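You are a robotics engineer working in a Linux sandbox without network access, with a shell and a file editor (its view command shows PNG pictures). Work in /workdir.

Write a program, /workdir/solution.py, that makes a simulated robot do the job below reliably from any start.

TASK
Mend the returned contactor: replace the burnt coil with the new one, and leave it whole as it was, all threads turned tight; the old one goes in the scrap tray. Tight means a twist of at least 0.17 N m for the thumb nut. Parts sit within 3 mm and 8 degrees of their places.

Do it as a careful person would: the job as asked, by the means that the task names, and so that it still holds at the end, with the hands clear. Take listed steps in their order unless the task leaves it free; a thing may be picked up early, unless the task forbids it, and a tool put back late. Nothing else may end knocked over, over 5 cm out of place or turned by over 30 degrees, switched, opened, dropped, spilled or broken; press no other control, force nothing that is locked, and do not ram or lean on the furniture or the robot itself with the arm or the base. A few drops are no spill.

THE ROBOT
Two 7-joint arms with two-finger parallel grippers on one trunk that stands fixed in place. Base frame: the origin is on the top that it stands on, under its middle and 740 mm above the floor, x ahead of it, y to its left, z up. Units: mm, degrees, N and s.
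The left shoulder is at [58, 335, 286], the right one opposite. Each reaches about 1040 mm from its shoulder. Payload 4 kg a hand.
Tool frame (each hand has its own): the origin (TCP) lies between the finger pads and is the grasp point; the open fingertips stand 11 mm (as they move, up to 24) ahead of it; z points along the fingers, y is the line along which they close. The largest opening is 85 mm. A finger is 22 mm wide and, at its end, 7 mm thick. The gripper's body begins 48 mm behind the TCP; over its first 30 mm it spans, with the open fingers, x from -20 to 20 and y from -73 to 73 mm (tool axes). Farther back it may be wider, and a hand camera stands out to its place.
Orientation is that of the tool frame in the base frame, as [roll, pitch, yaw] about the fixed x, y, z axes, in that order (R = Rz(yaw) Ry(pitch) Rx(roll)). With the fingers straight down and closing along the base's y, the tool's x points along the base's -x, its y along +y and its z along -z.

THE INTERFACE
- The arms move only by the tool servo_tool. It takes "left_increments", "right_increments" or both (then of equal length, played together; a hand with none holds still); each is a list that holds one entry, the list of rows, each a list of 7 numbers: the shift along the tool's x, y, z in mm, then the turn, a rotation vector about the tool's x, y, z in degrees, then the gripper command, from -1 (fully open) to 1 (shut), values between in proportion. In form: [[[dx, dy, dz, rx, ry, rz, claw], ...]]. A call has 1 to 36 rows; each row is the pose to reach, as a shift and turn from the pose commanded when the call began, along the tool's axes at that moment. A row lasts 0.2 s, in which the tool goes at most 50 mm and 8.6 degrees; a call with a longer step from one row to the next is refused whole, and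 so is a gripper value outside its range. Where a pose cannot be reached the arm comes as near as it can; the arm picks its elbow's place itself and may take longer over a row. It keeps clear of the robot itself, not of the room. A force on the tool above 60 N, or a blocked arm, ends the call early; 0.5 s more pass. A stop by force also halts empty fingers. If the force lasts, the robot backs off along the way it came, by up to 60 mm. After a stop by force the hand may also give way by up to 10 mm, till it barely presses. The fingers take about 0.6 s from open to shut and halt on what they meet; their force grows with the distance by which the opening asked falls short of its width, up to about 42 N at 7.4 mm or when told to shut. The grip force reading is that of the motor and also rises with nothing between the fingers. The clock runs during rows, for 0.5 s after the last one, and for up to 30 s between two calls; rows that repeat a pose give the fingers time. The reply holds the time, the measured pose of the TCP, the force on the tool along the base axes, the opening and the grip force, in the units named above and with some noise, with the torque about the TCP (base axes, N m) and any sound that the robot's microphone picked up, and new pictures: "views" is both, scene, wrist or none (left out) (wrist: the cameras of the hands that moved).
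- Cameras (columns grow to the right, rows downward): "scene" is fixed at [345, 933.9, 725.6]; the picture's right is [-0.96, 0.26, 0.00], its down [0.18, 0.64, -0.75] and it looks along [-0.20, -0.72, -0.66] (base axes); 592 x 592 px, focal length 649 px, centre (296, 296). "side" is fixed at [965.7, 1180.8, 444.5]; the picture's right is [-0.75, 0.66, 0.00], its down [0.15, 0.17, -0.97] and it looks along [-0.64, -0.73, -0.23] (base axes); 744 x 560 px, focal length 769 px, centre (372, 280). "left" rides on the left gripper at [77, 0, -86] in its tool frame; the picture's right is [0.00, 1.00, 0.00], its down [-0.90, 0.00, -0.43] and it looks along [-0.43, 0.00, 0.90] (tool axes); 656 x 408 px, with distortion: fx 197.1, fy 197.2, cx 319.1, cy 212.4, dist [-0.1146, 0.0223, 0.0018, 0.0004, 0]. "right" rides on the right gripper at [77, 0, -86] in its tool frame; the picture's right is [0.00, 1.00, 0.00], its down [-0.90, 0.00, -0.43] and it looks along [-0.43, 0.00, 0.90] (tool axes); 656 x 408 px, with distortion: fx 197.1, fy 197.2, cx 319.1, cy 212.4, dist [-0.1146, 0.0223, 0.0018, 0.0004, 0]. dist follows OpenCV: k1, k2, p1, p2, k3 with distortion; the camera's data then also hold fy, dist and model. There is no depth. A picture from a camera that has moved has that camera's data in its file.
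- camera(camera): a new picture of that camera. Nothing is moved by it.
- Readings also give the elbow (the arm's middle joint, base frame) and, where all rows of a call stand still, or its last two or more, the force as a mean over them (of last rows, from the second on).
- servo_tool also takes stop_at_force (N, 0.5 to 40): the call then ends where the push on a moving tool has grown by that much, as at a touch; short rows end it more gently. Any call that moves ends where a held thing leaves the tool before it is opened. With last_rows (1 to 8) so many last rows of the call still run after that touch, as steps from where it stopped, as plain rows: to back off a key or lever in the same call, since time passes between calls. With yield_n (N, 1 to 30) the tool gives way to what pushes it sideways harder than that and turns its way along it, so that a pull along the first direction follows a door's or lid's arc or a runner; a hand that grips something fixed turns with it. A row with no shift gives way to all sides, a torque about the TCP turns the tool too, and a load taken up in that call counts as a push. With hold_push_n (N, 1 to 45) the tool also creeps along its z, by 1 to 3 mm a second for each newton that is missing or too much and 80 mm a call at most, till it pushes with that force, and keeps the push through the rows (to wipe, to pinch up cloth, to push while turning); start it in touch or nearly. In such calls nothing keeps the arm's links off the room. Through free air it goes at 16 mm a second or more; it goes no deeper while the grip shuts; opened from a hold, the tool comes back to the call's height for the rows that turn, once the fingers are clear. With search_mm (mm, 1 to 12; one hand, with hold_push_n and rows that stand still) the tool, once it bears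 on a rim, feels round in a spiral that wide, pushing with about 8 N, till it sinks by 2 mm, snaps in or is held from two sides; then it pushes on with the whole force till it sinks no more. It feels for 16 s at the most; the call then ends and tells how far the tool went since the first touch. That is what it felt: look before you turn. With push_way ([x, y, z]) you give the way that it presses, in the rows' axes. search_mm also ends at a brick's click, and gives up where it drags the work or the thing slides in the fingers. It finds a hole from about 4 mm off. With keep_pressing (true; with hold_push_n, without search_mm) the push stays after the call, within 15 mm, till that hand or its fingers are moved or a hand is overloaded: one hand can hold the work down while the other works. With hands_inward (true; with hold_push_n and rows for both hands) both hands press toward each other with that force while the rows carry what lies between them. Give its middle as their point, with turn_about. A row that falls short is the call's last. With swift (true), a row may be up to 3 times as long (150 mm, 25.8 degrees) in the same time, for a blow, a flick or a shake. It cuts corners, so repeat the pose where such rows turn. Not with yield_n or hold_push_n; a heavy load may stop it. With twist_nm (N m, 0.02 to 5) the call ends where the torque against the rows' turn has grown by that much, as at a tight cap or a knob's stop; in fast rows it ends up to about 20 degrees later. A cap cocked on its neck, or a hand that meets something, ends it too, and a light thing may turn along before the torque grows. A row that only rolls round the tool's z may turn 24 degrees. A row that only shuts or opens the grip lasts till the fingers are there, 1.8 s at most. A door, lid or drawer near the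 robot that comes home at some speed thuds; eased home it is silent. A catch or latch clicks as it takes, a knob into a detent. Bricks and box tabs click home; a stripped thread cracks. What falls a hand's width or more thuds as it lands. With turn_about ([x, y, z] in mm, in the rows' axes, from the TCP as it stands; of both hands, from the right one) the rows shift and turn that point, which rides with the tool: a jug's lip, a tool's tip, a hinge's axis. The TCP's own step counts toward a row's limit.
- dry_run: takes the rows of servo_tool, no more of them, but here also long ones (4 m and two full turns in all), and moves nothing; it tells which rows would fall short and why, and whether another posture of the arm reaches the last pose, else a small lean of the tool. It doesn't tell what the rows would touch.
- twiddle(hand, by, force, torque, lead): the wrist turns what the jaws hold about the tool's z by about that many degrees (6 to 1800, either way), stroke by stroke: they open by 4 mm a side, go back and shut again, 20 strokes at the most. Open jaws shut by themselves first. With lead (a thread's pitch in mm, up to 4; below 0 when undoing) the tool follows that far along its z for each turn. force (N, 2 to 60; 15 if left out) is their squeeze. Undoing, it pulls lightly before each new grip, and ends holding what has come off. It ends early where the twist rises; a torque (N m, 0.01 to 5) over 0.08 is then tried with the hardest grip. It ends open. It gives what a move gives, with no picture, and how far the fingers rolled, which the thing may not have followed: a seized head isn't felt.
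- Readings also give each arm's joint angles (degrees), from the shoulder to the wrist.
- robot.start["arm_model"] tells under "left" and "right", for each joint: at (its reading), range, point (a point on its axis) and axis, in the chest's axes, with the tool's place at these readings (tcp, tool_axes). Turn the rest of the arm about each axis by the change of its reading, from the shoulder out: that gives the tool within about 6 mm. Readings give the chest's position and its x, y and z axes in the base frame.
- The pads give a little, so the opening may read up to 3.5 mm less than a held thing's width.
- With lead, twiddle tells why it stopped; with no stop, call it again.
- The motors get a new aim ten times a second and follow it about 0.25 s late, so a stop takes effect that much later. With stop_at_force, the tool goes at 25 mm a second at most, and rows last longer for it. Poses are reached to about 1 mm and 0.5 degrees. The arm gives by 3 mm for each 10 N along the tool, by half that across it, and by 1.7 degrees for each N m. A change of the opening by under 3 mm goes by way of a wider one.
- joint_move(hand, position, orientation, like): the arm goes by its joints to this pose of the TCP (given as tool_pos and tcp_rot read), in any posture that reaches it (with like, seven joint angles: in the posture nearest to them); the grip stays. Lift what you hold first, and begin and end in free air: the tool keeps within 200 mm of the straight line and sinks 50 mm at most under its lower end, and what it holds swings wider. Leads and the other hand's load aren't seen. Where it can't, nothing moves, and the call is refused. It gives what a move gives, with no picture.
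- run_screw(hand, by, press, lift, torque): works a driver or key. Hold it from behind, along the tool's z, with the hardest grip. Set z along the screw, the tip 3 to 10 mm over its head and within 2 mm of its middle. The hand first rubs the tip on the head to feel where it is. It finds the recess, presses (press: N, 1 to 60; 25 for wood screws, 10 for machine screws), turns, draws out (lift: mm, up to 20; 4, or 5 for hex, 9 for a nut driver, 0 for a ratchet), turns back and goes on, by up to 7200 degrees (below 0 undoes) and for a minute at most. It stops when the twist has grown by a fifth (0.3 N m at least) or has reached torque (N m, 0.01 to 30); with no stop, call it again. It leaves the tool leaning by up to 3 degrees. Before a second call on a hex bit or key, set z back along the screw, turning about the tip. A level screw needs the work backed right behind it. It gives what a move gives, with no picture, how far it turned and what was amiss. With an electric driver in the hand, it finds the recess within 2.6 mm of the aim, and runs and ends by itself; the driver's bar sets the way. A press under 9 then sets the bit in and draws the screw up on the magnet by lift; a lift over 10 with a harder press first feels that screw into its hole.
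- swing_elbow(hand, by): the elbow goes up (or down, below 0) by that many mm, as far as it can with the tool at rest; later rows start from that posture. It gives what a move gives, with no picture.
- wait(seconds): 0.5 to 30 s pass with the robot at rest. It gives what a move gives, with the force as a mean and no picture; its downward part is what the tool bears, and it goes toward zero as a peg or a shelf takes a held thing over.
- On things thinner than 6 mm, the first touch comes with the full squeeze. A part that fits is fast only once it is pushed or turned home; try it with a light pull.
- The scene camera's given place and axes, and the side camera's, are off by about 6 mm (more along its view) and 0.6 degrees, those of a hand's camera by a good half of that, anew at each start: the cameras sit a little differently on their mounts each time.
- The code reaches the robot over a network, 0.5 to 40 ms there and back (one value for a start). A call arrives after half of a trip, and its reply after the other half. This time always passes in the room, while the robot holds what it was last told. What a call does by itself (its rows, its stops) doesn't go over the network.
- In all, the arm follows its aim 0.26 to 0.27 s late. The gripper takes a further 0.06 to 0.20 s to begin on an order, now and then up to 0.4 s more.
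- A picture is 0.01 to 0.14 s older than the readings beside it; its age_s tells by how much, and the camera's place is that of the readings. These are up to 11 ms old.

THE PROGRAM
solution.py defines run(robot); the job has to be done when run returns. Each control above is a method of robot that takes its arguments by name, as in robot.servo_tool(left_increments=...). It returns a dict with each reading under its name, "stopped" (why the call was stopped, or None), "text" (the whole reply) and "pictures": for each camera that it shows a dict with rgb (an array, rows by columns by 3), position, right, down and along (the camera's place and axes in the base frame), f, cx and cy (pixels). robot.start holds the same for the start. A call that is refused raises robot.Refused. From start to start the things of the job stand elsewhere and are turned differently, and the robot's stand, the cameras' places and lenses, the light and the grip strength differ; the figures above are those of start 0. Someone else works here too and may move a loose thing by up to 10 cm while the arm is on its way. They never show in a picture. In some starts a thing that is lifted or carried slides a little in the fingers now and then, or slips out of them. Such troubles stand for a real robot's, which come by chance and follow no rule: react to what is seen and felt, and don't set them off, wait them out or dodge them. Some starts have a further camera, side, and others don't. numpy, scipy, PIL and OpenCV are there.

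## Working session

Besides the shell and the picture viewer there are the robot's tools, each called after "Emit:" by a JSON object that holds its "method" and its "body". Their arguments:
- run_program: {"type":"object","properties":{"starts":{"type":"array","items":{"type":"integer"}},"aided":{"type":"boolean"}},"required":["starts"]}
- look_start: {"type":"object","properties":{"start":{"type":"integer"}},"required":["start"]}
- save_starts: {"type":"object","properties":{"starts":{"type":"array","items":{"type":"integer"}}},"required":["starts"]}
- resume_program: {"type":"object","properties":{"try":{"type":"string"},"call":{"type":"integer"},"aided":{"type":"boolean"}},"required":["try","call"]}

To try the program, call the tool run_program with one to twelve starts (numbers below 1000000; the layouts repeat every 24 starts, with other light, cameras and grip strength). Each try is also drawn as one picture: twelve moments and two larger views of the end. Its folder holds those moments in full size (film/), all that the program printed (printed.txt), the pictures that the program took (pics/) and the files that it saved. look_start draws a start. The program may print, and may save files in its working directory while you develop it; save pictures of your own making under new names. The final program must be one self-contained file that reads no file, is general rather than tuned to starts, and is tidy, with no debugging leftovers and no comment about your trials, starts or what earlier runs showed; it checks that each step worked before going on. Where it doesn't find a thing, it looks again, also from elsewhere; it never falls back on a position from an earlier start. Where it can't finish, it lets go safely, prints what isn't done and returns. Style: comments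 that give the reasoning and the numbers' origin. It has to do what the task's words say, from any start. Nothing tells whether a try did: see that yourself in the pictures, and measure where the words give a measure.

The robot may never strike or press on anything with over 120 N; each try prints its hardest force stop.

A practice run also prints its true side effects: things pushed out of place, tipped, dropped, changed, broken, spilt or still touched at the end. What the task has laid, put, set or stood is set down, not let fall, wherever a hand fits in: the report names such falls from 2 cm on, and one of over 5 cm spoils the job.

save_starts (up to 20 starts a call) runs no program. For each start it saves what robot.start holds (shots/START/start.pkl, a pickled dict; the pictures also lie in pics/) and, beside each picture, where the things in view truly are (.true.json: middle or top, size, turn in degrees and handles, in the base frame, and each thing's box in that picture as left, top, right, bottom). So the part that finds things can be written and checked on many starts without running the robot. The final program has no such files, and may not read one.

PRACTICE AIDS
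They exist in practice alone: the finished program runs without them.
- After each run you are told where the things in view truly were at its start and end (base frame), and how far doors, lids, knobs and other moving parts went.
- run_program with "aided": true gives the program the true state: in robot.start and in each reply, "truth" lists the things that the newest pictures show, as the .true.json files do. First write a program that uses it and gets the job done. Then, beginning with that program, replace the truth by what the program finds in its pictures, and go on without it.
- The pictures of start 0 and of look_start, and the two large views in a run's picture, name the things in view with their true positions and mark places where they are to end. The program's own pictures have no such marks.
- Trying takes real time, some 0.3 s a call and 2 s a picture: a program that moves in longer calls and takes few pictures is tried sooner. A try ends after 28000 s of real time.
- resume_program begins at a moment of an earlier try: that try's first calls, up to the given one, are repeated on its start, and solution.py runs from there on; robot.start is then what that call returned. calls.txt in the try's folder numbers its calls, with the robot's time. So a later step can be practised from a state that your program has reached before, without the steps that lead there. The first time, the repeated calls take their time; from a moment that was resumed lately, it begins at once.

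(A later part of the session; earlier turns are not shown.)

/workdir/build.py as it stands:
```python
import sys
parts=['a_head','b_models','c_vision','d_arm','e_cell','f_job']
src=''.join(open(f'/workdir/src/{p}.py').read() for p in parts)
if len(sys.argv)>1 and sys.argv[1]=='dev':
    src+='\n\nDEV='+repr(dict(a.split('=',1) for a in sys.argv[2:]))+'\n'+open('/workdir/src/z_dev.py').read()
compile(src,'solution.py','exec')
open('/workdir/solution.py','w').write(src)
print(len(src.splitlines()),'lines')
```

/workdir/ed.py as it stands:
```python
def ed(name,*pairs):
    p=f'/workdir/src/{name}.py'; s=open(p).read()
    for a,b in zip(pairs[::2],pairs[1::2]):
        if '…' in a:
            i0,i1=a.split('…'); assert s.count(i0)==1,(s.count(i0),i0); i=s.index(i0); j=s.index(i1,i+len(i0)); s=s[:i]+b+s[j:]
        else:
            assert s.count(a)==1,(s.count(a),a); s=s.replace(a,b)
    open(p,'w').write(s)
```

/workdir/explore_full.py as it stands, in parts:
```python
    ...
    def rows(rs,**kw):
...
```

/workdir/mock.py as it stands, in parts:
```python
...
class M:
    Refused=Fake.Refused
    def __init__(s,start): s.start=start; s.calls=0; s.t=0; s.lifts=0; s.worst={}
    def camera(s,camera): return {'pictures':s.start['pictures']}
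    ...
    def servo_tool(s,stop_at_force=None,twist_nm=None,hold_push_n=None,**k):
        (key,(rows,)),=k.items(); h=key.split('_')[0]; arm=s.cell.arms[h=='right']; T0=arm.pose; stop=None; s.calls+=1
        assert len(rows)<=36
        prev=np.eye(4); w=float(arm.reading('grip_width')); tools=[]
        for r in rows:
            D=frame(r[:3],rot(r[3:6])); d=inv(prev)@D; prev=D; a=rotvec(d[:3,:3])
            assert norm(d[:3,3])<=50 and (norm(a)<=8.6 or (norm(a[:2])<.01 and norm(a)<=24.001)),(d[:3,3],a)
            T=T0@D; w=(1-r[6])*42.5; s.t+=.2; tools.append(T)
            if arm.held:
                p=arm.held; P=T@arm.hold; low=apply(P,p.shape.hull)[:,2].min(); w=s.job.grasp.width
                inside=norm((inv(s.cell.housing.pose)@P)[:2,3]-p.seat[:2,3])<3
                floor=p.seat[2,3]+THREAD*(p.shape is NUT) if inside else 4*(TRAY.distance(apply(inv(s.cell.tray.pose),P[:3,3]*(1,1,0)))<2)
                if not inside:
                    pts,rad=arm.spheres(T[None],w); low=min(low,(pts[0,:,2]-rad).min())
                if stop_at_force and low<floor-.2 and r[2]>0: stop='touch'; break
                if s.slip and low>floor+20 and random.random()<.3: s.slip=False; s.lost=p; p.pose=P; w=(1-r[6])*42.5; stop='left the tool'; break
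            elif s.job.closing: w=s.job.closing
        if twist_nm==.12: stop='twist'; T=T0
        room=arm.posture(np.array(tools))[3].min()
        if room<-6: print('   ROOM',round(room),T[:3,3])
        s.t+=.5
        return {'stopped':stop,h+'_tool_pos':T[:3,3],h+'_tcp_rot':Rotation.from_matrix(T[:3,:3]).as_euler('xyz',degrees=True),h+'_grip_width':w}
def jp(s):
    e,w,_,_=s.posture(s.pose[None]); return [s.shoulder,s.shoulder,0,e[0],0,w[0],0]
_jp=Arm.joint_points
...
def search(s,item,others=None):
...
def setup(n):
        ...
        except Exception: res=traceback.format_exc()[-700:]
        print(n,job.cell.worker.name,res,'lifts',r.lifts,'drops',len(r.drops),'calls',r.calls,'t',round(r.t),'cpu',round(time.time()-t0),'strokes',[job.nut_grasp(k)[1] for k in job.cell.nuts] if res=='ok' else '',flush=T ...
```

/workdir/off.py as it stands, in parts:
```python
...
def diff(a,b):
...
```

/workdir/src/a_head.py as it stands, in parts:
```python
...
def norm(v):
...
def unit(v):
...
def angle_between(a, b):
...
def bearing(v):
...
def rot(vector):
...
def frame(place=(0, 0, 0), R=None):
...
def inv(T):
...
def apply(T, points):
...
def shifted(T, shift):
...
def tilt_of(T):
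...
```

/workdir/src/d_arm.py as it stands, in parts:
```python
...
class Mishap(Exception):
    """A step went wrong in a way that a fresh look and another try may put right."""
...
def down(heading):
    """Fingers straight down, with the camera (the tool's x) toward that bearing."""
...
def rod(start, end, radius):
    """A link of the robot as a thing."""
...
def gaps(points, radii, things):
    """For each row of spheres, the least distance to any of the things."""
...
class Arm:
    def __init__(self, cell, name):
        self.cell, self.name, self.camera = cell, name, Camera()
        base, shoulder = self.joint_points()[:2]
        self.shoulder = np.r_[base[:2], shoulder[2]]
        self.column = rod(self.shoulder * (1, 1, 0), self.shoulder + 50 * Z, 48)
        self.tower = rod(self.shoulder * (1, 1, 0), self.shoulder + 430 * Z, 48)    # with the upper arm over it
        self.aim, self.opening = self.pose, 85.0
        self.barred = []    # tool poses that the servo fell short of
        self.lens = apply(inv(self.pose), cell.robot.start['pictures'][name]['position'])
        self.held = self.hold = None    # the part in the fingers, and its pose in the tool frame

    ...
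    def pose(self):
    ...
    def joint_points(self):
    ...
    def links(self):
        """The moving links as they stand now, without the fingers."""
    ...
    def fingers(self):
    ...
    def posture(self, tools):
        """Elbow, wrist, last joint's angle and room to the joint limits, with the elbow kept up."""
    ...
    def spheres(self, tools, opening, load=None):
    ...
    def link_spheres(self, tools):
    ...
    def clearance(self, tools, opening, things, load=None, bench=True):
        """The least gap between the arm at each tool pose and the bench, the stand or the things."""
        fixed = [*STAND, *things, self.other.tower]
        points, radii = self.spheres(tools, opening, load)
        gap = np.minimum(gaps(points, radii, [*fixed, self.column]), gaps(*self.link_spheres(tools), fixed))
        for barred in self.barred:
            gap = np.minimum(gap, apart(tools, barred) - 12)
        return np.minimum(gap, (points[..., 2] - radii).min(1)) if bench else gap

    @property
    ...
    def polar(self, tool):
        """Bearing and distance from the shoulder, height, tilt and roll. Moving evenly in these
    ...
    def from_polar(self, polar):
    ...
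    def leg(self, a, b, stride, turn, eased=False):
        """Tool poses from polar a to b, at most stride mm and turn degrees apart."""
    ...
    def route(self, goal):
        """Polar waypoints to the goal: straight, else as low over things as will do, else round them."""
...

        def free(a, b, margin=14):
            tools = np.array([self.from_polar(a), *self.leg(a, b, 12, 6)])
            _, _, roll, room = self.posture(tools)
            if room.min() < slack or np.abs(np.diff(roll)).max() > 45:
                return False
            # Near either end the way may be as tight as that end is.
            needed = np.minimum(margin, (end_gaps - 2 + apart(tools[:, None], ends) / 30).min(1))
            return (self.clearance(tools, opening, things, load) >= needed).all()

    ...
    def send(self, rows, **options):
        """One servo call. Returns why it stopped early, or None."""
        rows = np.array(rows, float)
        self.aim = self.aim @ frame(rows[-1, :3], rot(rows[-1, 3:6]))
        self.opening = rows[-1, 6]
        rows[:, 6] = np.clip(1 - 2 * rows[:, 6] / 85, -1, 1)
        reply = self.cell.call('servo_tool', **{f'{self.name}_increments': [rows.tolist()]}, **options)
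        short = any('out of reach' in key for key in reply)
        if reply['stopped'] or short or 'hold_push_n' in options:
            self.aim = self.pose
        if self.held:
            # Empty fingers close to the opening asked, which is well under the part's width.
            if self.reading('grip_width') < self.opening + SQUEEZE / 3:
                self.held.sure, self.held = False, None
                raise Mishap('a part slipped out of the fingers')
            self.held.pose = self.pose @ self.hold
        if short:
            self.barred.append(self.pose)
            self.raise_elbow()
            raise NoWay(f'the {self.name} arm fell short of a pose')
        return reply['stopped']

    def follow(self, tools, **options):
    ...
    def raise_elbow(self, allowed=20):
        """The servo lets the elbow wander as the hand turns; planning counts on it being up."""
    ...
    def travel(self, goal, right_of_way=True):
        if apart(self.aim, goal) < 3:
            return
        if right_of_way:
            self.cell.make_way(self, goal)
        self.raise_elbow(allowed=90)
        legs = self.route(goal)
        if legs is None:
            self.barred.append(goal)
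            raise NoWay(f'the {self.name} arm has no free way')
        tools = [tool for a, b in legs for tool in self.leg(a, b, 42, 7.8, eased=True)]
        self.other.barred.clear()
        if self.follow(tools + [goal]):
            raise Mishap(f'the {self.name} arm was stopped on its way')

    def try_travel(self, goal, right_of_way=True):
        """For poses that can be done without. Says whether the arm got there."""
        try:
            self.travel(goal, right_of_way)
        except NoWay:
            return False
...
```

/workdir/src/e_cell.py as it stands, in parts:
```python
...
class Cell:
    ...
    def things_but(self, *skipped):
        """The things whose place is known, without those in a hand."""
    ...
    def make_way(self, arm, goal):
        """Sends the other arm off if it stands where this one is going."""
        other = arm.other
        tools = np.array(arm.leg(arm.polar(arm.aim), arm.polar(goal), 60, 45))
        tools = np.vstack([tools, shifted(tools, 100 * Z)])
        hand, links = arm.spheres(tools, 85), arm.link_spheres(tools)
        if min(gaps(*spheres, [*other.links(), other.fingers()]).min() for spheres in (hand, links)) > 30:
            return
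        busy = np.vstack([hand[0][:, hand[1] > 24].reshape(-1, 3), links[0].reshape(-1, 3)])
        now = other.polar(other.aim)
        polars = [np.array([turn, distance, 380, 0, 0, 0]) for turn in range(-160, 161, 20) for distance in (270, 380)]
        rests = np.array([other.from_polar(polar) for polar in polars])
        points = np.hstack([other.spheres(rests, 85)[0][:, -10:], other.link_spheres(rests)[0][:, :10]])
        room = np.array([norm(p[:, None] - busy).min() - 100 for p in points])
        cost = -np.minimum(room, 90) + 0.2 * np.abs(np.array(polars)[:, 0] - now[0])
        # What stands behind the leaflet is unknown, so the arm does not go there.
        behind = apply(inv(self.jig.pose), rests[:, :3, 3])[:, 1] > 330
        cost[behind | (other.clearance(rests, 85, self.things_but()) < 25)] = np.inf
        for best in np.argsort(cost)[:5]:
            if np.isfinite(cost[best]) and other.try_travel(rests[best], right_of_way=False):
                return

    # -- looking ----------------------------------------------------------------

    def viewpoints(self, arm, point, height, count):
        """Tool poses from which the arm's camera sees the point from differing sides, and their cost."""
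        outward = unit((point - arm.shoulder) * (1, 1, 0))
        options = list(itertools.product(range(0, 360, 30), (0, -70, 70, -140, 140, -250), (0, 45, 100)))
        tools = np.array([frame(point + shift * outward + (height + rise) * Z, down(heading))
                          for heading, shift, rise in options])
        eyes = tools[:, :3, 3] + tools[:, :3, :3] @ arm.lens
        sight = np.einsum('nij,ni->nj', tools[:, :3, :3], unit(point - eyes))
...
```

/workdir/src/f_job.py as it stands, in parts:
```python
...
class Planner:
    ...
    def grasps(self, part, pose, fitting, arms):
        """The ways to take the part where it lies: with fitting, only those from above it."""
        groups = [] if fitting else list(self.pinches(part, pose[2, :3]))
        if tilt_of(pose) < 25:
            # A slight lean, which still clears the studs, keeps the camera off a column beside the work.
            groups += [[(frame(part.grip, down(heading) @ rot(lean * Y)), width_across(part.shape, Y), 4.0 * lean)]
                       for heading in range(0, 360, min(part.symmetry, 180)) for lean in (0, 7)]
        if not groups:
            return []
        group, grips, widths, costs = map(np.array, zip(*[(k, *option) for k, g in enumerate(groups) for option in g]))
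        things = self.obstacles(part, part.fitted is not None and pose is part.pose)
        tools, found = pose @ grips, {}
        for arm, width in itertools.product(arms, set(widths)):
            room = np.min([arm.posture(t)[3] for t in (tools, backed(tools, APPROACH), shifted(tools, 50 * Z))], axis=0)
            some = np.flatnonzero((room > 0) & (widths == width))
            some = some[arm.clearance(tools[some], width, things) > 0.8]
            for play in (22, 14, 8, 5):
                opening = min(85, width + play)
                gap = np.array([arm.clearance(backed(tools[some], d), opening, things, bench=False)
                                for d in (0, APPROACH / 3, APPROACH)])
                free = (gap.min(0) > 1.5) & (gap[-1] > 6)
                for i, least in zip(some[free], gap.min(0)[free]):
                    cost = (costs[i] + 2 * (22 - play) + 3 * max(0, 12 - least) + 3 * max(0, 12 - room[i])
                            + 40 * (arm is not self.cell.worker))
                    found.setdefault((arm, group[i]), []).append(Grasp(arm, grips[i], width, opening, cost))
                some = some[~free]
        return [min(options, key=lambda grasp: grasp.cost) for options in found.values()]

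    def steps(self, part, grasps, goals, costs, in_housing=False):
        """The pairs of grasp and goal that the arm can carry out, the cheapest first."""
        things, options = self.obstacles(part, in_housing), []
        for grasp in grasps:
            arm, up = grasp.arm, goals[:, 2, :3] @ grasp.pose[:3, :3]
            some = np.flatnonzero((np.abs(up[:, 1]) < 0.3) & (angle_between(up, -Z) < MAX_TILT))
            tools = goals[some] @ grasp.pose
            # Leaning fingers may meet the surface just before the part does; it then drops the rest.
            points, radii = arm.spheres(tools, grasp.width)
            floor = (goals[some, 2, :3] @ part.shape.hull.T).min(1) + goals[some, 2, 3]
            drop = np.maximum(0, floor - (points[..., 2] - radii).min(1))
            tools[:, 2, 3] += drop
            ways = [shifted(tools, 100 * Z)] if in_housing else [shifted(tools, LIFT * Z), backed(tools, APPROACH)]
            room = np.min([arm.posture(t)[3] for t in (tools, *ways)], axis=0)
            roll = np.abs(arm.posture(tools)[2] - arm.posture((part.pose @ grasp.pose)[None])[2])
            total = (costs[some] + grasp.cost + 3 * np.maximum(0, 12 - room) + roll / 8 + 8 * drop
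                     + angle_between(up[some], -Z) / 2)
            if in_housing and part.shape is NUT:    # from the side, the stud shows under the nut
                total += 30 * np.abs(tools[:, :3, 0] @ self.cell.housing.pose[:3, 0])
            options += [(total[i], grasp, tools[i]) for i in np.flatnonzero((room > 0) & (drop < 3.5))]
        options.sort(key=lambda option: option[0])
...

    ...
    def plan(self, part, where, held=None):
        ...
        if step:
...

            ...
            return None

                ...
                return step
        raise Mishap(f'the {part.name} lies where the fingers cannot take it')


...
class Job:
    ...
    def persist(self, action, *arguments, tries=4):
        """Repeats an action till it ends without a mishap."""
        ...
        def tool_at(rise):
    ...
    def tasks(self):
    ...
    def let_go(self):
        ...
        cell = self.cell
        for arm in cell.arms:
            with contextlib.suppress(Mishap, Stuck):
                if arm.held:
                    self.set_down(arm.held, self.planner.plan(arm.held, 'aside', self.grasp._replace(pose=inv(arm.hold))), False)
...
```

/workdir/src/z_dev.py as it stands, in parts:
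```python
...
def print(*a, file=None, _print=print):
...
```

```bash
cd /workdir; python3 - <<'E'
from ed import ed
ed('d_arm',
'''    def links(self):…    def fingers(self):''',
'''    def links(self, tool=None):
        """Shoulder, upper arm, forearm, wrist and camera: as they stand now, or would at a tool pose.

        The sizes of the first two are those that the servo keeps the other hand away from."""
        if tool is None:
            (base, shoulder, _, elbow, _, wrist, _), tool = self.joint_points(), self.pose
            axis = unit((shoulder - base) * (1, 1, 0))
        else:
            (elbow,), (wrist,), _, _ = self.posture(tool[None])
            axis = np.sign(self.shoulder[1]) * unit(np.cross(Z, wrist - self.shoulder))
        over = 45 * unit(wrist - elbow)
        palm, camera, behind = apply(tool, [(0, 0, -80), (108, 0, -115), (-70, 0, -115)])
        return [rod(self.shoulder - 54 * axis, self.shoulder + 54 * axis, 47),
                rod(self.shoulder + 40 * axis, elbow + 35 * axis, 47),
                rod(elbow - over, wrist + over, 55), rod(wrist, palm, 50), rod(camera, behind, 45)]

''',
'''        for barred in self.barred:
            gap = np.minimum(gap, apart(tools, barred) - 12)
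        return np.minimum(gap, (points[..., 2] - radii).min(1)) if bench else gap
''',
'''        gap = np.minimum(gap, self.from_barred(tools))
        return np.minimum(gap, (points[..., 2] - radii).min(1)) if bench else gap

    def from_barred(self, tools):
        """Below zero near a pose that the arm could not get to. The hand comes from above, so height counts little."""
        squash = np.diag([1, 1, 0.1, 1])
        return np.min([apart(tools, shifted(barred, 0)) for barred in self.barred], axis=0, initial=200) - 12
''')
ed('d_arm',
'''    def from_barred(self, tools):…    @property
    def other''',
'''    def from_barred(self, tools):
        """Below zero near a pose that the arm could not get to. The hand comes from above, so height counts little."""
        gap = np.full(len(tools), 200.0)
        for barred in self.barred:
            gap = np.minimum(gap, apart(tools, barred, upward=0.1) - 12)
        return gap

''',
'''def apart(tools, tool):…def rod(''',
'''def apart(tools, tool, upward=1.0):
    """How far poses are from one another: a degree of turn moves the hand camera by about a millimetre."""
    shift = (tools[..., :3, 3] - tool[..., :3, 3]) * (1, 1, upward)
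    return norm(shift) + angle_between(tools[..., :3, 0], tool[..., :3, 0])


''',
'''            if room.min() < slack or np.abs(np.diff(roll)).max() > 45:
                return False
''','''            if room.min() < slack or np.abs(np.diff(roll)).max() > 45 or self.from_barred(tools).min() < barred:
                return False
''',
'''
        def free(a, b, margin=14):''','''        barred = min(0, self.from_barred(ends)[0] - 1)
        if self.from_barred(ends)[1] < barred:
            return None

        def free(a, b, margin=14):''',
'''        rows = np.array(rows, float)
        self.aim = self.aim @ frame(rows[-1, :3], rot(rows[-1, 3:6]))
        self.opening = rows[-1, 6]
''','''        rows = np.array(rows, float)
        tools = [self.aim @ frame(row[:3], rot(row[3:6])) for row in rows]
        self.aim, self.opening = tools[-1], rows[-1, 6]
''',
'''        short = any('out of reach' in key for key in reply)
''','''        short = re.search(r'\\d+', ' '.join(str(value) for key, value in reply.items() if 'out of reach' in key))
''',
'''            self.barred.append(self.pose)
''','''            self.barred.append(tools[min(int(short[0]), len(tools)) - 1])
''',
'''        self.other.barred.clear()
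        if self.follow(tools + [goal]):
            raise Mishap(f'the {self.name} arm was stopped on its way')
''','''        self.other.barred.clear()
        try:
            if self.follow(tools + [goal]):
                raise Mishap(f'the {self.name} arm was stopped on its way')
        except NoWay:
            if apart(self.barred[-1], goal, upward=0.1) < 50:
                self.barred.append(goal)
            raise
''',
'''        self.barred = []    # tool poses that the servo fell short of
''','''        self.barred = []    # tool poses that the arm could not get to
        # Places to wait at, above everything on the bench, and the arm's links there.
        rests = [self.from_polar([turn, distance, 380, 0, 0, 0]) for turn in range(-165, 166, 15) for distance in (270, 380, 490)]
        self.rests = [(rest, self.links(rest)) for rest in rests]
''')
ed('e_cell',
'''        other = arm.other
        tools = np.array(…    # -- looking''',
'''        other = arm.other
        tools = np.array(arm.leg(arm.polar(arm.aim), arm.polar(goal), 60, 45))
        tools = np.vstack([tools, shifted(tools, 100 * Z)])
        on_way = arm.spheres(tools, 85), arm.link_spheres(tools)
        at_goal = arm.spheres(np.array([shifted(goal, rise * Z) for rise in (0, 50, 100)]), 85)

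        def room(links):
            """At the goal, which may be right beside the other shoulder, and on the way to it."""
            return gaps(*at_goal, links).min(), min(gaps(*spheres, links[2:]).min() for spheres in on_way)

        def cost(links, turn):
            there, between = room(links)
            return 5 * max(0, 20 - there) + max(0, 90 - between) + 0.2 * abs(turn)

        there, between = room([*other.links(), other.fingers()])
        if there > 20 and between > 30:
            return
        now, things = other.polar(other.aim)[0], self.things_but()
        costs = np.array([cost(links, other.polar(rest)[0] - now) for rest, links in other.rests])
        rests = np.array([rest for rest, _ in other.rests])
        # What stands behind the leaflet is unknown, so the arm does not go there.
        behind = apply(inv(self.jig.pose), rests[:, :3, 3])[:, 1] > 330
        costs[behind | (other.clearance(rests, 85, things) < 25)] = np.inf
        staying = cost(other.links(), 0) - 8 if between > 30 else np.inf
        for best in np.argsort(costs)[:5]:
            if costs[best] < staying and other.try_travel(rests[best], right_of_way=False):
                return other.raise_elbow()

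''')
ed('f_job',
'''        raise Mishap(f'the {part.name} lies where the fingers cannot take it')''',
'''        for arm in cell.arms:
            arm.barred.clear()
        raise Mishap(f'the {part.name} lies where the fingers cannot take it')''')
E
grep -rn "out of reach" runs/023_start0/calls.txt | head -2; python3 - <<'E'
import re
s=open('/workdir/mock.py').read()
s=s.replace("return [s.shoulder,s.shoulder,0,e[0],0,w[0],0]","return [s.shoulder,s.shoulder+np.sign(s.shoulder[1])*5*unit(np.cross(Z,w[0]-s.shoulder)),0,e[0],0,w[0],0]")
s=s.replace("        if room<-6: print('   ROOM',round(room),T[:3,3])\n","""        if room<-6: print('   ROOM',round(room),T[:3,3])
        g=gaps(*arm.spheres(np.array(tools),w),arm.other.links()+[arm.other.column]); s.tight.append((g.min().round(1),np.array(tools)[g.argmin()][:3,3].round().tolist()))
        if arm is not s.cell.worker: s.othermoves+=1
""").replace("s.worst={}","s.worst={}; s.tight=[]; s.othermoves=0").replace("'strokes',","'tight',min(r.tight),'other',r.othermoves,'strokes',")
open('/workdir/mock.py','w').write(s)
E
OMP_NUM_THREADS=1 timeout 550 python3 mock.py all 2>&1 | tail -30
```

```text
0 right ok lifts 12 drops 0 calls 257 t 650 cpu 6 tight (np.float64(-1.7), [175.0, 314.0, 91.0]) other 29 strokes [120.0, 216.0]
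1 left ok lifts 10 drops 0 calls 209 t 536 cpu 3 tight (np.float64(68.0), [203.0, 117.0, 150.0]) other 3 strokes [216.0, 216.0]
2 left ok lifts 11 drops 0 calls 274 t 689 cpu 7 tight (np.float64(-15.4), [66.0, -172.0, 166.0]) other 36 strokes [216.0, 84.0]
3 left ok lifts 10 drops 0 calls 212 t 551 cpu 3 tight (np.float64(66.4), [316.0, -74.0, 380.0]) other 3 strokes [216.0, 216.0]
4 right ok lifts 11 drops 0 calls 230 t 572 cpu 3 tight (np.float64(-3.2), [140.0, 209.0, 130.0]) other 9 strokes [216.0, 168.0]
5 left ok lifts 11 drops 0 calls 269 t 653 cpu 6 tight (np.float64(-15.5), [66.0, -172.0, 166.0]) other 19 strokes [216.0, 84.0]
6 left ok lifts 10 drops 0 calls 208 t 541 cpu 2 tight (np.float64(51.1), [211.0, 109.0, 190.0]) other 1 strokes [216.0, 216.0]
7 left ok lifts 10 drops 0 calls 208 t 541 cpu 3 tight (np.float64(26.1), [96.0, -120.0, 380.0]) other 3 strokes [216.0, 216.0]
8 right ok lifts 11 drops 0 calls 238 t 590 cpu 18 tight (np.float64(-2.9), [140.0, 209.0, 186.0]) other 15 strokes [216.0, 168.0]
9 left ok lifts 10 drops 0 calls 211 t 549 cpu 2 tight (np.float64(90.7), [378.0, 251.0, 158.0]) other 1 strokes [216.0, 216.0]
10 right ok lifts 11 drops 0 calls 232 t 574 cpu 3 tight (np.float64(-3.0), [140.0, 209.0, 186.0]) other 7 strokes [216.0, 168.0]
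11 left ok lifts 10 drops 0 calls 207 t 539 cpu 3 tight (np.float64(20.2), [81.0, -113.0, 364.0]) other 1 strokes [216.0, 216.0]
12 left ok lifts 10 drops 0 calls 210 t 547 cpu 2 tight (np.float64(89.7), [208.0, 90.0, 147.0]) other 1 strokes [216.0, 216.0]
13 right ok lifts 11 drops 0 calls 227 t 563 cpu 3 tight (np.float64(-5.5), [140.0, 209.0, 130.0]) other 9 strokes [216.0, 168.0]
14 right ok lifts 11 drops 0 calls 240 t 595 cpu 5 tight (np.float64(3.6), [110.0, 209.0, 133.0]) other 9 strokes [120.0, 216.0]
16 right ok lifts 11 drops 0 calls 236 t 580 cpu 4 tight (np.float64(-3.0), [140.0, 209.0, 130.0]) other 11 strokes [216.0, 168.0]
17 left ok lifts 10 drops 0 calls 209 t 546 cpu 3 tight (np.float64(104.3), [294.0, 208.0, 149.0]) other 1 strokes [216.0, 216.0]
18 right ok lifts 11 drops 0 calls 249 t 655 cpu 10 tight (np.float64(-21.4), [-48.0, 311.0, 85.0]) other 28 strokes [120.0, 216.0]
19 left ok lifts 10 drops 0 calls 208 t 538 cpu 2 tight (np.float64(48.3), [375.0, 26.0, 323.0]) other 1 strokes [216.0, 216.0]
20 left ok lifts 10 drops 0 calls 206 t 531 cpu 2 tight (np.float64(116.8), [422.0, 282.0, 344.0]) other 1 strokes [216.0, 216.0]
21 right ok lifts 11 drops 0 calls 230 t 581 cpu 3 tight (np.float64(-3.1), [140.0, 209.0, 130.0]) other 22 strokes [216.0, 168.0]
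22 right ok lifts 11 drops 0 calls 239 t 600 cpu 5 tight (np.float64(-7.7), [140.0, 209.0, 131.0]) other 26 strokes [216.0, 168.0]
23 left ok lifts 10 drops 0 calls 208 t 535 cpu 2 tight (np.float64(58.6), [248.0, 92.0, 240.0]) other 1 strokes [216.0, 216.0]
```

```bash
cd /workdir; python3 - <<'E'
from ed import ed
ed('d_arm',
'''    def from_barred(self, tools):''',
'''    def crowding(self, tools):
        """How far camera or wrist reach into the space that the other arm may need for its shoulder."""
        points = np.array([(83, 0, -100), (0, 0, -40), (0, 0, -250)]) @ tools[:, :3, :3].transpose(0, 2, 1)
        distance = norm((points + tools[:, None, :3, 3] - self.other.shoulder)[..., :2])
        return np.maximum(0, (np.array([115, 150, 145]) - distance).max(1))

    def from_barred(self, tools):''')
ed('f_job',
'''                for i, least in zip(some[free], gap.min(0)[free]):
                    cost = (costs[i] + 2 * (22 - play) + 3 * max(0, 12 - least) + 3 * max(0, 12 - room[i])
                            + 40 * (arm is not self.cell.worker))''',
'''                for i, least in zip(some[free], gap.min(0)[free]):
                    cost = (costs[i] + 2 * (22 - play) + 3 * max(0, 12 - least) + 3 * max(0, 12 - room[i])
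                            + 2 * crowding[i] + 40 * (arm is not self.cell.worker))''',
'''            some = np.flatnonzero((room > 0) & (widths == width))
''','''            some, crowding = np.flatnonzero((room > 0) & (widths == width)), arm.crowding(tools)
''',
'''                     + angle_between(up[some], -Z) / 2)''','''                     + angle_between(up[some], -Z) / 2 + 3 * arm.crowding(tools))''')
E
OMP_NUM_THREADS=1 timeout 550 python3 mock.py 0,2,5,8,14,18,22 2>&1 | tail -30; rm -rf runs/01[4-6]*/keep runs/019*/keep; python3 build.py dev limit=2400
```

```text
0 right ok lifts 12 drops 0 calls 254 t 636 cpu 5 tight (np.float64(3.4), [110.0, 209.0, 131.0]) other 39 strokes [120.0, 216.0]
2 left ok lifts 11 drops 0 calls 266 t 657 cpu 5 tight (np.float64(2.3), [60.0, -205.0, 158.0]) other 30 strokes [216.0, 84.0]
5 left ok lifts 11 drops 0 calls 269 t 653 cpu 5 tight (np.float64(-15.5), [66.0, -172.0, 166.0]) other 19 strokes [216.0, 84.0]
8 right ok lifts 11 drops 0 calls 235 t 586 cpu 17 tight (np.float64(-2.9), [140.0, 209.0, 186.0]) other 11 strokes [216.0, 168.0]
14 right ok lifts 11 drops 0 calls 240 t 595 cpu 5 tight (np.float64(3.6), [110.0, 209.0, 133.0]) other 9 strokes [120.0, 216.0]
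18 right ok lifts 11 drops 0 calls 247 t 643 cpu 6 tight (np.float64(-0.0), [13.0, 172.0, 163.0]) other 28 strokes [120.0, 216.0]
22 right ok lifts 11 drops 0 calls 236 t 600 cpu 4 tight (np.float64(-3.2), [140.0, 209.0, 130.0]) other 21 strokes [216.0, 168.0]
2176 lines
```

```bash
cd /workdir; cat > t16.py <<'E'
from mock import *
import mock
n=int(sys.argv[1]); r,job=setup(n); r.chance=0
_s=Arm.send
def send(a,rows,**k):
    T0=a.aim; res=_s(a,rows,**k)
    tools=np.array([T0@frame(x[:3],rot(x[3:6])) for x in np.array(rows,float)])
    L=a.other.links()+[a.other.column]; g=np.array([gaps(*a.spheres(tools,a.opening),[l]) for l in L])
    if g.min()<-6:
        i,j=np.unravel_index(g.argmin(),g.shape); print(task[0],a.name,'gap',g.min().round(),'link',i,tools[j][:3,3],'head',bearing(tools[j][:3,0]).round(),'tilt',(180-tilt_of(tools[j])).round(),'other',a.other.polar(a.other.aim)[:3],[f.name for f in traceback.extract_stack()][-5:-1])
    return res
Arm.send=send
for task in job.tasks()[1:]: job.persist(*task[1:],tries=5)
print(job.cell.jig.pose[:3,3],bearing(job.cell.jig.pose[:3,0]))
E
python3 t16.py 5; python3 t16.py 22
```

```text
lift off the head left gap -15.0 link 1 [  66.4 -172.   166. ] head -92.0 tilt 7.0 other [-165.  270.  380.] ['move', 'set_down', 'travel', 'follow']
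fit the head left gap -15.0 link 1 [  66.5 -171.8  165. ] head -92.0 tilt 7.0 other [-165.  270.  380.] ['pick', 'close_in', 'travel', 'follow']
[  60. -175.    0.] 90.0
[140. 175.   0.] -90.0
```

```bash
cd /workdir; cat >> t16.py <<'E'
c=job.cell; arm=c.worker; other=arm.other
T=frame((66.4,-172,166),down(-92)@rot(7*Y))
for rest,links in other.rests:
    p=other.polar(rest)
    if p[0]<-30 and p[1]>300: print(p[:2],[gaps(*arm.spheres(T[None],85),[l])[0].round() for l in links[:3]], other.clearance(rest[None],85,c.things_but()), other.route(rest) is not None)
E
python3 t16.py 5 | sed 's/np.float64//g'
```

```text
lift off the head left gap -15.0 link 1 [  66.4 -172.   166. ] head -92.0 tilt 7.0 other [-165.  270.  380.] ['move', 'set_down', 'travel', 'follow']
fit the head left gap -15.0 link 1 [  66.5 -171.8  165. ] head -92.0 tilt 7.0 other [-165.  270.  380.] ['pick', 'close_in', 'travel', 'follow']
[  60. -175.    0.] 90.0
[-165.  380.] [(5.0), (-10.0), (191.0)] [134.5] True
[-165.  490.] [(5.0), (-4.0), (200.0)] [200.] True
[-150.  380.] [(-5.0), (-4.0), (200.0)] [122.8] True
[-150.  490.] [(-5.0), (5.0), (200.0)] [198.5] True
[-135.  380.] [(-5.0), (3.0), (200.0)] [123.] True
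[-135.  490.] [(-5.0), (14.0), (200.0)] [199.8] True
[-120.  380.] [(7.0), (12.0), (200.0)] [156.7] True
[-120.  490.] [(7.0), (22.0), (200.0)] [200.] True
[-105.  380.] [(15.0), (21.0), (200.0)] [200.] True
[-105.  490.] [(15.0), (29.0), (200.0)] [200.] True
[-90. 380.] [(17.0), (30.0), (200.0)] [200.] True
[-90. 490.] [(17.0), (29.0), (200.0)] [200.] True
[-75. 380.] [(13.0), (29.0), (200.0)] [200.] True
[-75. 490.] [(13.0), (34.0), (200.0)] [200.] True
[-60. 380.] [(3.0), (38.0), (200.0)] [200.] True
[-60. 490.] [(3.0), (40.0), (200.0)] [200.] True
[-45. 380.] [(-8.0), (45.0), (200.0)] [200.] True
[-45. 490.] [(-8.0), (46.0), (200.0)] [200.] True
```

```bash
cd /workdir; python3 - <<'E'
from ed import ed
ed('e_cell',
'''        at_goal = arm.spheres(np.array([shifted(goal, rise * Z) for rise in (0, 50, 100)]), 85)
''','''        ends = [shifted(end, rise * Z) for end in (arm.aim, goal) for rise in (-100, -50, 0, 50)]
        at_ends = arm.spheres(np.array(ends), 85)
''',
'''"""At the goal, which may be right beside the other shoulder, and on the way to it."""
            return gaps(*at_goal, links)''','''"""At the ends, which may be right beside the other shoulder, and between them."""
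            return gaps(*at_ends, links)''')
ed('d_arm',
'''                self.barred.append(goal)
            raise
''','''                self.barred.append(goal)
            raise
        if right_of_way:
            self.cell.make_way(self, goal)
''')
ed('f_job','''        self.cell.make_way(arm, part.pose @ grasp.pose)
''','',
'''        cell.make_way(arm, goal @ inv(arm.hold))
''','',
'''        cell.make_way(arm, tool_at(0))
''','')
E
OMP_NUM_THREADS=1 timeout 550 python3 mock.py 0,2,3,5,8,14,18,22 2>&1 | tail -30; python3 build.py dev limit=2400
```

```text
0 right ok lifts 12 drops 0 calls 251 t 633 cpu 6 tight (np.float64(3.4), [110.0, 209.0, 131.0]) other 36 strokes [120.0, 216.0]
2 left ok lifts 11 drops 0 calls 264 t 651 cpu 6 tight (np.float64(-5.1), [60.0, -209.0, 134.0]) other 28 strokes [216.0, 84.0]
3 left ok lifts 10 drops 0 calls 212 t 551 cpu 3 tight (np.float64(66.4), [316.0, -74.0, 380.0]) other 3 strokes [216.0, 216.0]
5 left ok lifts 11 drops 0 calls 259 t 618 cpu 6 tight (np.float64(-4.9), [60.0, -209.0, 131.0]) other 9 strokes [216.0, 84.0]
8 right ok lifts 11 drops 0 calls 233 t 581 cpu 4 tight (np.float64(-2.9), [140.0, 209.0, 130.0]) other 9 strokes [216.0, 168.0]
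14 right ok lifts 11 drops 0 calls 240 t 597 cpu 6 tight (np.float64(3.6), [110.0, 209.0, 133.0]) other 9 strokes [120.0, 216.0]
18 right ok lifts 11 drops 0 calls 245 t 642 cpu 7 tight (np.float64(4.1), [130.0, 235.0, 88.0]) other 26 strokes [120.0, 216.0]
22 right ok lifts 11 drops 0 calls 236 t 599 cpu 4 tight (np.float64(-3.2), [140.0, 209.0, 130.0]) other 21 strokes [216.0, 168.0]
2176 lines
```

Emit:
{"method": "run_program", "body": {"starts": [0,5,8,14,2,13], "aided": true}}

```text
start 0: the program ran to its end; ended at 931 s after 431 calls; force stops 0; side effects: none; picture: runs/025_start0/film.png
truly, at the start (base frame, mm): new coil middle [68.0, -102.0, 22.0], turned 25.0 degrees; contact head middle [110.0, 175.0, 79.0], turned 90.0 degrees; thumb nut middle [110.0, 141.0, 110.0], turned 90.0 degrees; thumb nut middle [110.0, 209.0, 110.0], turned 90.0 degrees; burnt coil middle [112.0, 175.0, 42.0], turned 90.0 degrees; scrap tray top [191.0, 510.0, 4.0], turned 127.0 degrees; magnet housing middle [110.0, 175.0, 62.0], turned 90.0 degrees; spare coil kit board middle [145.0, -133.0, 4.0], turned 85.0 degrees; repair jig middle [110.0, 175.0, 9.0], turned 90.0 degrees; scrap tray middle [191.0, 510.0, 15.0], turned 127.0 degrees
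truly, at the end (base frame, mm): new coil middle [111.0, 175.0, 42.0], turned 89.0 degrees; sprung armature middle [109.0, 176.0, 70.0], turned 89.0 degrees; contact head middle [110.0, 175.0, 79.0], turned 89.0 degrees; thumb nut middle [-14.0, 101.0, 9.0], turned 77.0 degrees; thumb nut middle [110.0, 209.0, 110.0], turned -112.0 degrees; burnt coil middle [192.0, 511.0, 21.0], turned 8.0 degrees; scrap tray top [191.0, 510.0, 4.0], turned 127.0 degrees; coil change leaflet middle [-119.0, 270.0, 133.0], turned 89.0 degrees; magnet housing middle [110.0, 175.0, 62.0], turned 89.0 degrees; repair jig middle [110.0, 175.0, 9.0], turned 90.0 degrees; spare coil kit board middle [145.0, -133.0, 4.0], turned 85.0 degrees; yellow box middle [-50.0, 655.0, 8.0], turned 91.0 degrees
Trying again: a part slipped out of the fingers.
Trying again: a part slipped out of the fingers.
Trying again: the thumb nut lies where the fingers cannot take it.
Trying again: the thumb nut lies where the fingers cannot take it.
Trying again: the thumb nut lies where the fingers cannot take it.
Trying again: the thumb nut lies where the fingers cannot take it.
Trying again: the thumb nut lies where the fingers cannot take it.
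Trying again: the thumb nut lies where the fingers cannot take it.
Trying again: the thumb nut lies where the fingers cannot take it.
Stopped: the thumb nut lies where the fingers cannot take it. Not done: put on and tighten a thumb nut.

start 5: the program ran to its end; ended at 1129 s after 502 calls; force stops 0; side effects: none; picture: runs/025_start5/film.png
truly, at the start (base frame, mm): new coil middle [209.0, -444.0, 17.0], turned 90.0 degrees; contact head middle [60.0, -175.0, 79.0], turned 90.0 degrees; thumb nut middle [60.0, -209.0, 110.0], turned 90.0 degrees; thumb nut middle [60.0, -141.0, 110.0], turned 90.0 degrees; burnt coil middle [61.0, -175.0, 42.0], turned 90.0 degrees; scrap tray top [134.0, 86.0, 4.0], turned 97.0 degrees; spare coil kit board middle [81.0, -517.0, 4.0], turned 125.0 degrees
truly, at the end (base frame, mm): new coil middle [61.0, -175.0, 42.0], turned 90.0 degrees; contact head middle [60.0, -175.0, 79.0], turned 89.0 degrees; thumb nut middle [59.0, -209.0, 110.0], turned 15.0 degrees; thumb nut middle [60.0, -141.0, 110.0], turned 11.0 degrees; burnt coil middle [135.0, 86.0, 21.0], turned -114.0 degrees; scrap tray top [134.0, 86.0, 4.0], turned 97.0 degrees; magnet housing middle [60.0, -175.0, 62.0], turned 89.0 degrees; repair jig middle [60.0, -175.0, 9.0], turned 90.0 degrees; coil change leaflet middle [-193.0, -302.0, 133.0], turned 102.0 degrees; scrap tray middle [134.0, 86.0, 15.0], turned 97.0 degrees; spare coil kit board middle [81.0, -517.0, 4.0], turned 125.0 degrees
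Trying again: the left arm fell short of a pose.
Trying again: the left arm fell short of a pose.
Trying again: the left arm fell short of a pose.
Trying again: the left arm fell short of a pose.
Trying again: the thumb nut does not sit right.
Trying again: the thumb nut lies where the fingers cannot take it.
Trying again: the thumb nut lies where the fingers cannot take it.
Trying again: the thumb nut lies where the fingers cannot take it.
Trying again: the thumb nut lies where the fingers cannot take it.
Trying again: the thumb nut lies where the fingers cannot take it.
Trying again: the thumb nut lies where the fingers cannot take it.
Trying again: the thumb nut lies where the fingers cannot take it.
Stopped: the thumb nut lies where the fingers cannot take it. Not done: put on and tighten a thumb nut.

start 8: the program ran to its end; ended at 870 s after 385 calls; force stops 0; side effects: none; picture: runs/025_start8/film.png
truly, at the start (base frame, mm): new coil middle [182.0, 346.0, 17.0], turned -173.0 degrees; contact head middle [140.0, 175.0, 79.0], turned -90.0 degrees; thumb nut middle [140.0, 209.0, 110.0], turned -90.0 degrees; thumb nut middle [140.0, 141.0, 110.0], turned -90.0 degrees; burnt coil middle [138.0, 175.0, 42.0], turned -90.0 degrees; scrap tray top [94.0, -188.0, 4.0], turned -97.0 degrees; coil change leaflet middle [369.0, 202.0, 133.0], turned -100.0 degrees; magnet housing middle [140.0, 175.0, 62.0], turned -90.0 degrees; repair jig middle [140.0, 175.0, 9.0], turned -90.0 degrees
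truly, at the end (base frame, mm): new coil middle [139.0, 175.0, 42.0], turned -91.0 degrees; sprung armature middle [140.0, 175.0, 70.0], turned -91.0 degrees; contact head middle [140.0, 175.0, 79.0], turned -90.0 degrees; thumb nut middle [141.0, 209.0, 110.0], turned 120.0 degrees; thumb nut middle [140.0, 141.0, 110.0], turned -96.0 degrees; burnt coil middle [98.0, -154.0, 21.0], turned -98.0 degrees; scrap tray top [94.0, -188.0, 4.0], turned -97.0 degrees; magnet housing middle [140.0, 175.0, 62.0], turned -91.0 degrees; repair jig middle [140.0, 175.0, 9.0], turned -90.0 degrees; coil change leaflet middle [369.0, 202.0, 133.0], turned -100.0 degrees; spare coil kit board middle [88.0, 453.0, 4.0], turned -90.0 degrees
The contactor is mended.

start 14: the program ran to its end; ended at 1027 s after 426 calls; force stops 0; side effects: none; picture: runs/025_start14/film.png
truly, at the start (base frame, mm): new coil middle [53.0, -121.0, 23.0], turned 75.0 degrees; contact head middle [110.0, 175.0, 79.0], turned 90.0 degrees; thumb nut middle [110.0, 141.0, 110.0], turned 90.0 degrees; thumb nut middle [110.0, 209.0, 110.0], turned 90.0 degrees; burnt coil middle [112.0, 175.0, 42.0], turned 90.0 degrees; scrap tray top [188.0, 475.0, 4.0], turned 58.0 degrees; scrap tray middle [188.0, 475.0, 15.0], turned 58.0 degrees; magnet housing middle [110.0, 175.0, 62.0], turned 90.0 degrees; spare coil kit board middle [128.0, -124.0, 4.0], turned 75.0 degrees; repair jig middle [110.0, 175.0, 9.0], turned 90.0 degrees
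truly, at the end (base frame, mm): new coil middle [111.0, 176.0, 42.0], turned 91.0 degrees; contact head middle [110.0, 175.0, 79.0], turned 90.0 degrees; thumb nut middle [110.0, 141.0, 110.0], turned -7.0 degrees; thumb nut middle [110.0, 209.0, 110.0], turned -90.0 degrees; burnt coil middle [202.0, 466.0, 21.0], turned 118.0 degrees; scrap tray top [188.0, 475.0, 4.0], turned 58.0 degrees; magnet housing middle [110.0, 175.0, 62.0], turned 90.0 degrees; repair jig middle [110.0, 175.0, 9.0], turned 90.0 degrees; coil change leaflet middle [-191.0, 136.0, 133.0], turned 86.0 degrees; spare coil kit board middle [128.0, -124.0, 4.0], turned 75.0 degrees; yellow box middle [-50.0, 655.0, 8.0], turned 91.0 degrees; scrap tray middle [188.0, 475.0, 15.0], turned 58.0 degrees
Trying again: a part slipped out of the fingers.
The contactor is mended.

start 2: the program ran to its end; ended at 490 s after 186 calls; force stops 0; side effects: rw lower tipped; rw lower was pushed out of place; picture: runs/025_start2/film.png
truly, at the start (base frame, mm): new coil middle [153.0, -420.0, 21.0], turned 103.0 degrees; contact head middle [60.0, -175.0, 79.0], turned 90.0 degrees; thumb nut middle [60.0, -209.0, 110.0], turned 90.0 degrees; thumb nut middle [60.0, -141.0, 110.0], turned 90.0 degrees; burnt coil middle [62.0, -175.0, 42.0], turned 90.0 degrees; scrap tray top [51.0, 156.0, 4.0], turned 65.0 degrees; spare coil kit board middle [137.0, -503.0, 4.0], turned 108.0 degrees
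truly, at the end (base frame, mm): new coil middle [153.0, -420.0, 21.0], turned 103.0 degrees; sprung armature middle [279.0, -60.0, 19.0], turned 17.0 degrees; contact head middle [152.0, 90.0, 23.0], turned -11.0 degrees; thumb nut middle [-42.0, -235.0, 9.0], turned 15.0 degrees; thumb nut middle [-40.0, -175.0, 9.0], turned -20.0 degrees; burnt coil middle [177.0, -218.0, 22.0], turned 18.0 degrees; scrap tray top [47.0, 158.0, 4.0], turned 65.0 degrees; scrap tray middle [47.0, 158.0, 15.0], turned 65.0 degrees; magnet housing middle [176.0, -209.0, 24.0], turned 51.0 degrees; repair jig middle [60.0, -175.0, 9.0], turned 90.0 degrees; yellow box middle [-100.0, 305.0, 8.0], turned 91.0 degrees
Trying again: the left arm fell short of a pose.
Trying again: the place for the head is not clear.
Trying again: the place for the head is not clear.
Trying again: the place for the head is not clear.
Trying again: the place for the head is not clear.
Trying again: the head lies where the fingers cannot take it.
Trying again: the head lies where the fingers cannot take it.
Trying again: the head lies where the fingers cannot take it.
Trying again: the head lies where the fingers cannot take it.
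Stopped: the head lies where the fingers cannot take it. Not done: lift off the head; lift out the armature; put the burnt coil in the scrap tray; fit the new coil; fit the armature; fit the head; put on and tighten a thumb nut; put on and tighten a thumb nut.

start 13: the program ran to its end; ended at 928 s after 423 calls; force stops 0; side effects: none; picture: runs/025_start13/film.png
truly, at the start (base frame, mm): new coil middle [155.0, 465.0, 25.0], turned -54.0 degrees; contact head middle [140.0, 175.0, 79.0], turned -90.0 degrees; thumb nut middle [140.0, 209.0, 110.0], turned -90.0 degrees; thumb nut middle [140.0, 141.0, 110.0], turned -90.0 degrees; burnt coil middle [138.0, 175.0, 42.0], turned -90.0 degrees; scrap tray top [73.0, -166.0, 4.0], turned -105.0 degrees; coil change leaflet middle [438.0, 132.0, 133.0], turned -76.0 degrees; magnet housing middle [140.0, 175.0, 62.0], turned -90.0 degrees; repair jig middle [140.0, 175.0, 9.0], turned -90.0 degrees
truly, at the end (base frame, mm): new coil middle [139.0, 174.0, 42.0], turned -91.0 degrees; contact head middle [140.0, 174.0, 79.0], turned -91.0 degrees; thumb nut middle [141.0, 209.0, 110.0], turned -20.0 degrees; thumb nut middle [140.0, 141.0, 110.0], turned 117.0 degrees; burnt coil middle [82.0, -132.0, 21.0], turned -104.0 degrees; scrap tray top [73.0, -166.0, 4.0], turned -105.0 degrees; magnet housing middle [140.0, 175.0, 62.0], turned -91.0 degrees; repair jig middle [140.0, 175.0, 9.0], turned -90.0 degrees; coil change leaflet middle [438.0, 132.0, 133.0], turned -76.0 degrees; spare coil kit board middle [118.0, 481.0, 4.0], turned -96.0 degrees; scrap tray middle [73.0, -166.0, 15.0], turned -105.0 degrees
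Trying again: a part slipped out of the fingers.
Trying again: the thumb nut is not where it was.
The contactor is mended.
```

```bash
cd /workdir; ./lg.sh 025_start2 0 0 9999 170 | head -40
```

```text
 68.4 18c < survey housing: c=[60. -175. 62.] yaw 89.9 | err [0. -0. 0.] dyaw -0.1 [16.7c]
 97.6 19c < find new coil: c=[152.7 -420.1 20.1] yaw 101.9 tilt 17.1 | err [-0.4 0.1 0.1] dyaw -1.1 true tilt 17 [1.4c]
 200.7 20c < unscrew thumb nut: c=[59.3 -140.7 138.6] yaw 90.0 tilt 0.2 | err [0.3 0.3 0.6] dyaw 110.0
 200.7 20c = plan(thumb nut, aside, Grasp(left at [-0.2 -0.5 28.2] y=[1. -0.3 0.] z=[0. 0. -1.] w=24.7 o=39)) -> Step(Grasp(left at [-0.2 -0.5 28.2] y=[1. -0.3 0.] z=[0. 
 214.8 20c < move thumb nut: c=[-40.2 -175.2 8.5] yaw 90.5 | err [-0.2 -0.2 -0.5] dyaw 110.5
 227.6 20c ! close_in NoWay the left arm fell short of a pose
 227.6 20c ! unscrew NoWay the left arm fell short of a pose
 227.6 20c PRINT Trying again: the left arm fell short of a pose.
 367.1 21c < unscrew thumb nut: c=[60.4 -208.7 139.1] yaw 89.7 tilt 0.2 | err [1.4 -0.7 0.1] dyaw 105.7
 367.1 21c = plan(thumb nut, aside, Grasp(left at [0.3 0.8 26.6] y=[-0.9 0.4 0.] z=[0. 0. -1.] w=24.7 o=39)) -> Step(Grasp(left at [0.3 0.8 26.6] y=[-0.9 0.4 0.] z=[0. 0.
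 384.6 21c < move thumb nut: c=[-42. -234.8 8.6] yaw 120.3 | err [-0. 0.2 -0.4] dyaw 105.3
 384.6 21c = plan(head, aside, None) -> Step(Grasp(left at [0. 0. 36.] y=[0. 1. 0.] z=[-0.1 0. -1.] w=56.2 o=78) -> [179.4 -54.5 0.] yaw 60.2 last=True) head: c=[60.4 -17
 414.6 23c ! set_down Mishap the place for the head is not clear
 414.6 23c ! move Mishap the place for the head is not clear
 414.6 23c PRINT Trying again: the place for the head is not clear.
 416.6 23c = plan(head, aside, Grasp(left at [0.3 -0. 36.] y=[0. 1. 0.] z=[-0.1 0. -1.] w=56.2 o=78)) -> Step(Grasp(left at [0.3 -0. 36.] y=[0. 1. 0.] z=[-0.1 0. -1.] w=5
 425.8 23c ! set_down Mishap the place for the head is not clear
 425.8 23c ! move Mishap the place for the head is not clear
 425.8 23c PRINT Trying again: the place for the head is not clear.
 427.8 23c = plan(head, aside, Grasp(left at [0.3 -0. 36.] y=[0. 1. 0.] z=[-0.1 0. -1.] w=56.2 o=78)) -> Step(Grasp(left at [0.3 -0. 36.] y=[0. 1. 0.] z=[-0.1 0. -1.] w=5
 448.6 23c ! set_down Mishap the place for the head is not clear
 448.6 23c ! move Mishap the place for the head is not clear
 448.6 23c PRINT Trying again: the place for the head is not clear.
 450.6 23c = plan(head, aside, Grasp(left at [0.3 -0. 36.] y=[0. 1. 0.] z=[-0.1 0. -1.] w=56.2 o=78)) -> Step(Grasp(left at [0.3 -0. 36.] y=[0. 1. 0.] z=[-0.1 0. -1.] w=5
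 462.1 24c ! set_down Mishap the place for the head is not clear
 462.1 24c ! move Mishap the place for the head is not clear
 462.1 24c PRINT Trying again: the place for the head is not clear.
 464.1 25c ! plan Mishap the head lies where the fingers cannot take it
 464.1 25c ! move Mishap the head lies where the fingers cannot take it
 464.1 25c PRINT Trying again: the head lies where the fingers cannot take it.
 466.8 25c ! plan Mishap the head lies where the fingers cannot take it
 466.8 25c ! move Mishap the head lies where the fingers cannot take it
 466.8 25c PRINT Trying again: the head lies where the fingers cannot take it.
 469.5 26c ! plan Mishap the head lies where the fingers cannot take it
 469.5 26c ! move Mishap the head lies where the fingers cannot take it
 469.5 26c PRINT Trying again: the head lies where the fingers cannot take it.
 472.2 27c ! plan Mishap the head lies where the fingers cannot take it
 472.2 27c ! move Mishap the head lies where the fingers cannot take it
 472.2 27c PRINT Trying again: the head lies where the fingers cannot take it.
 474.9 27c PRINT Stopped: the head lies where the fingers cannot take it. Not done: lift off the head; lift out the armature; put the burnt coil in the scrap tray; fit th
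```

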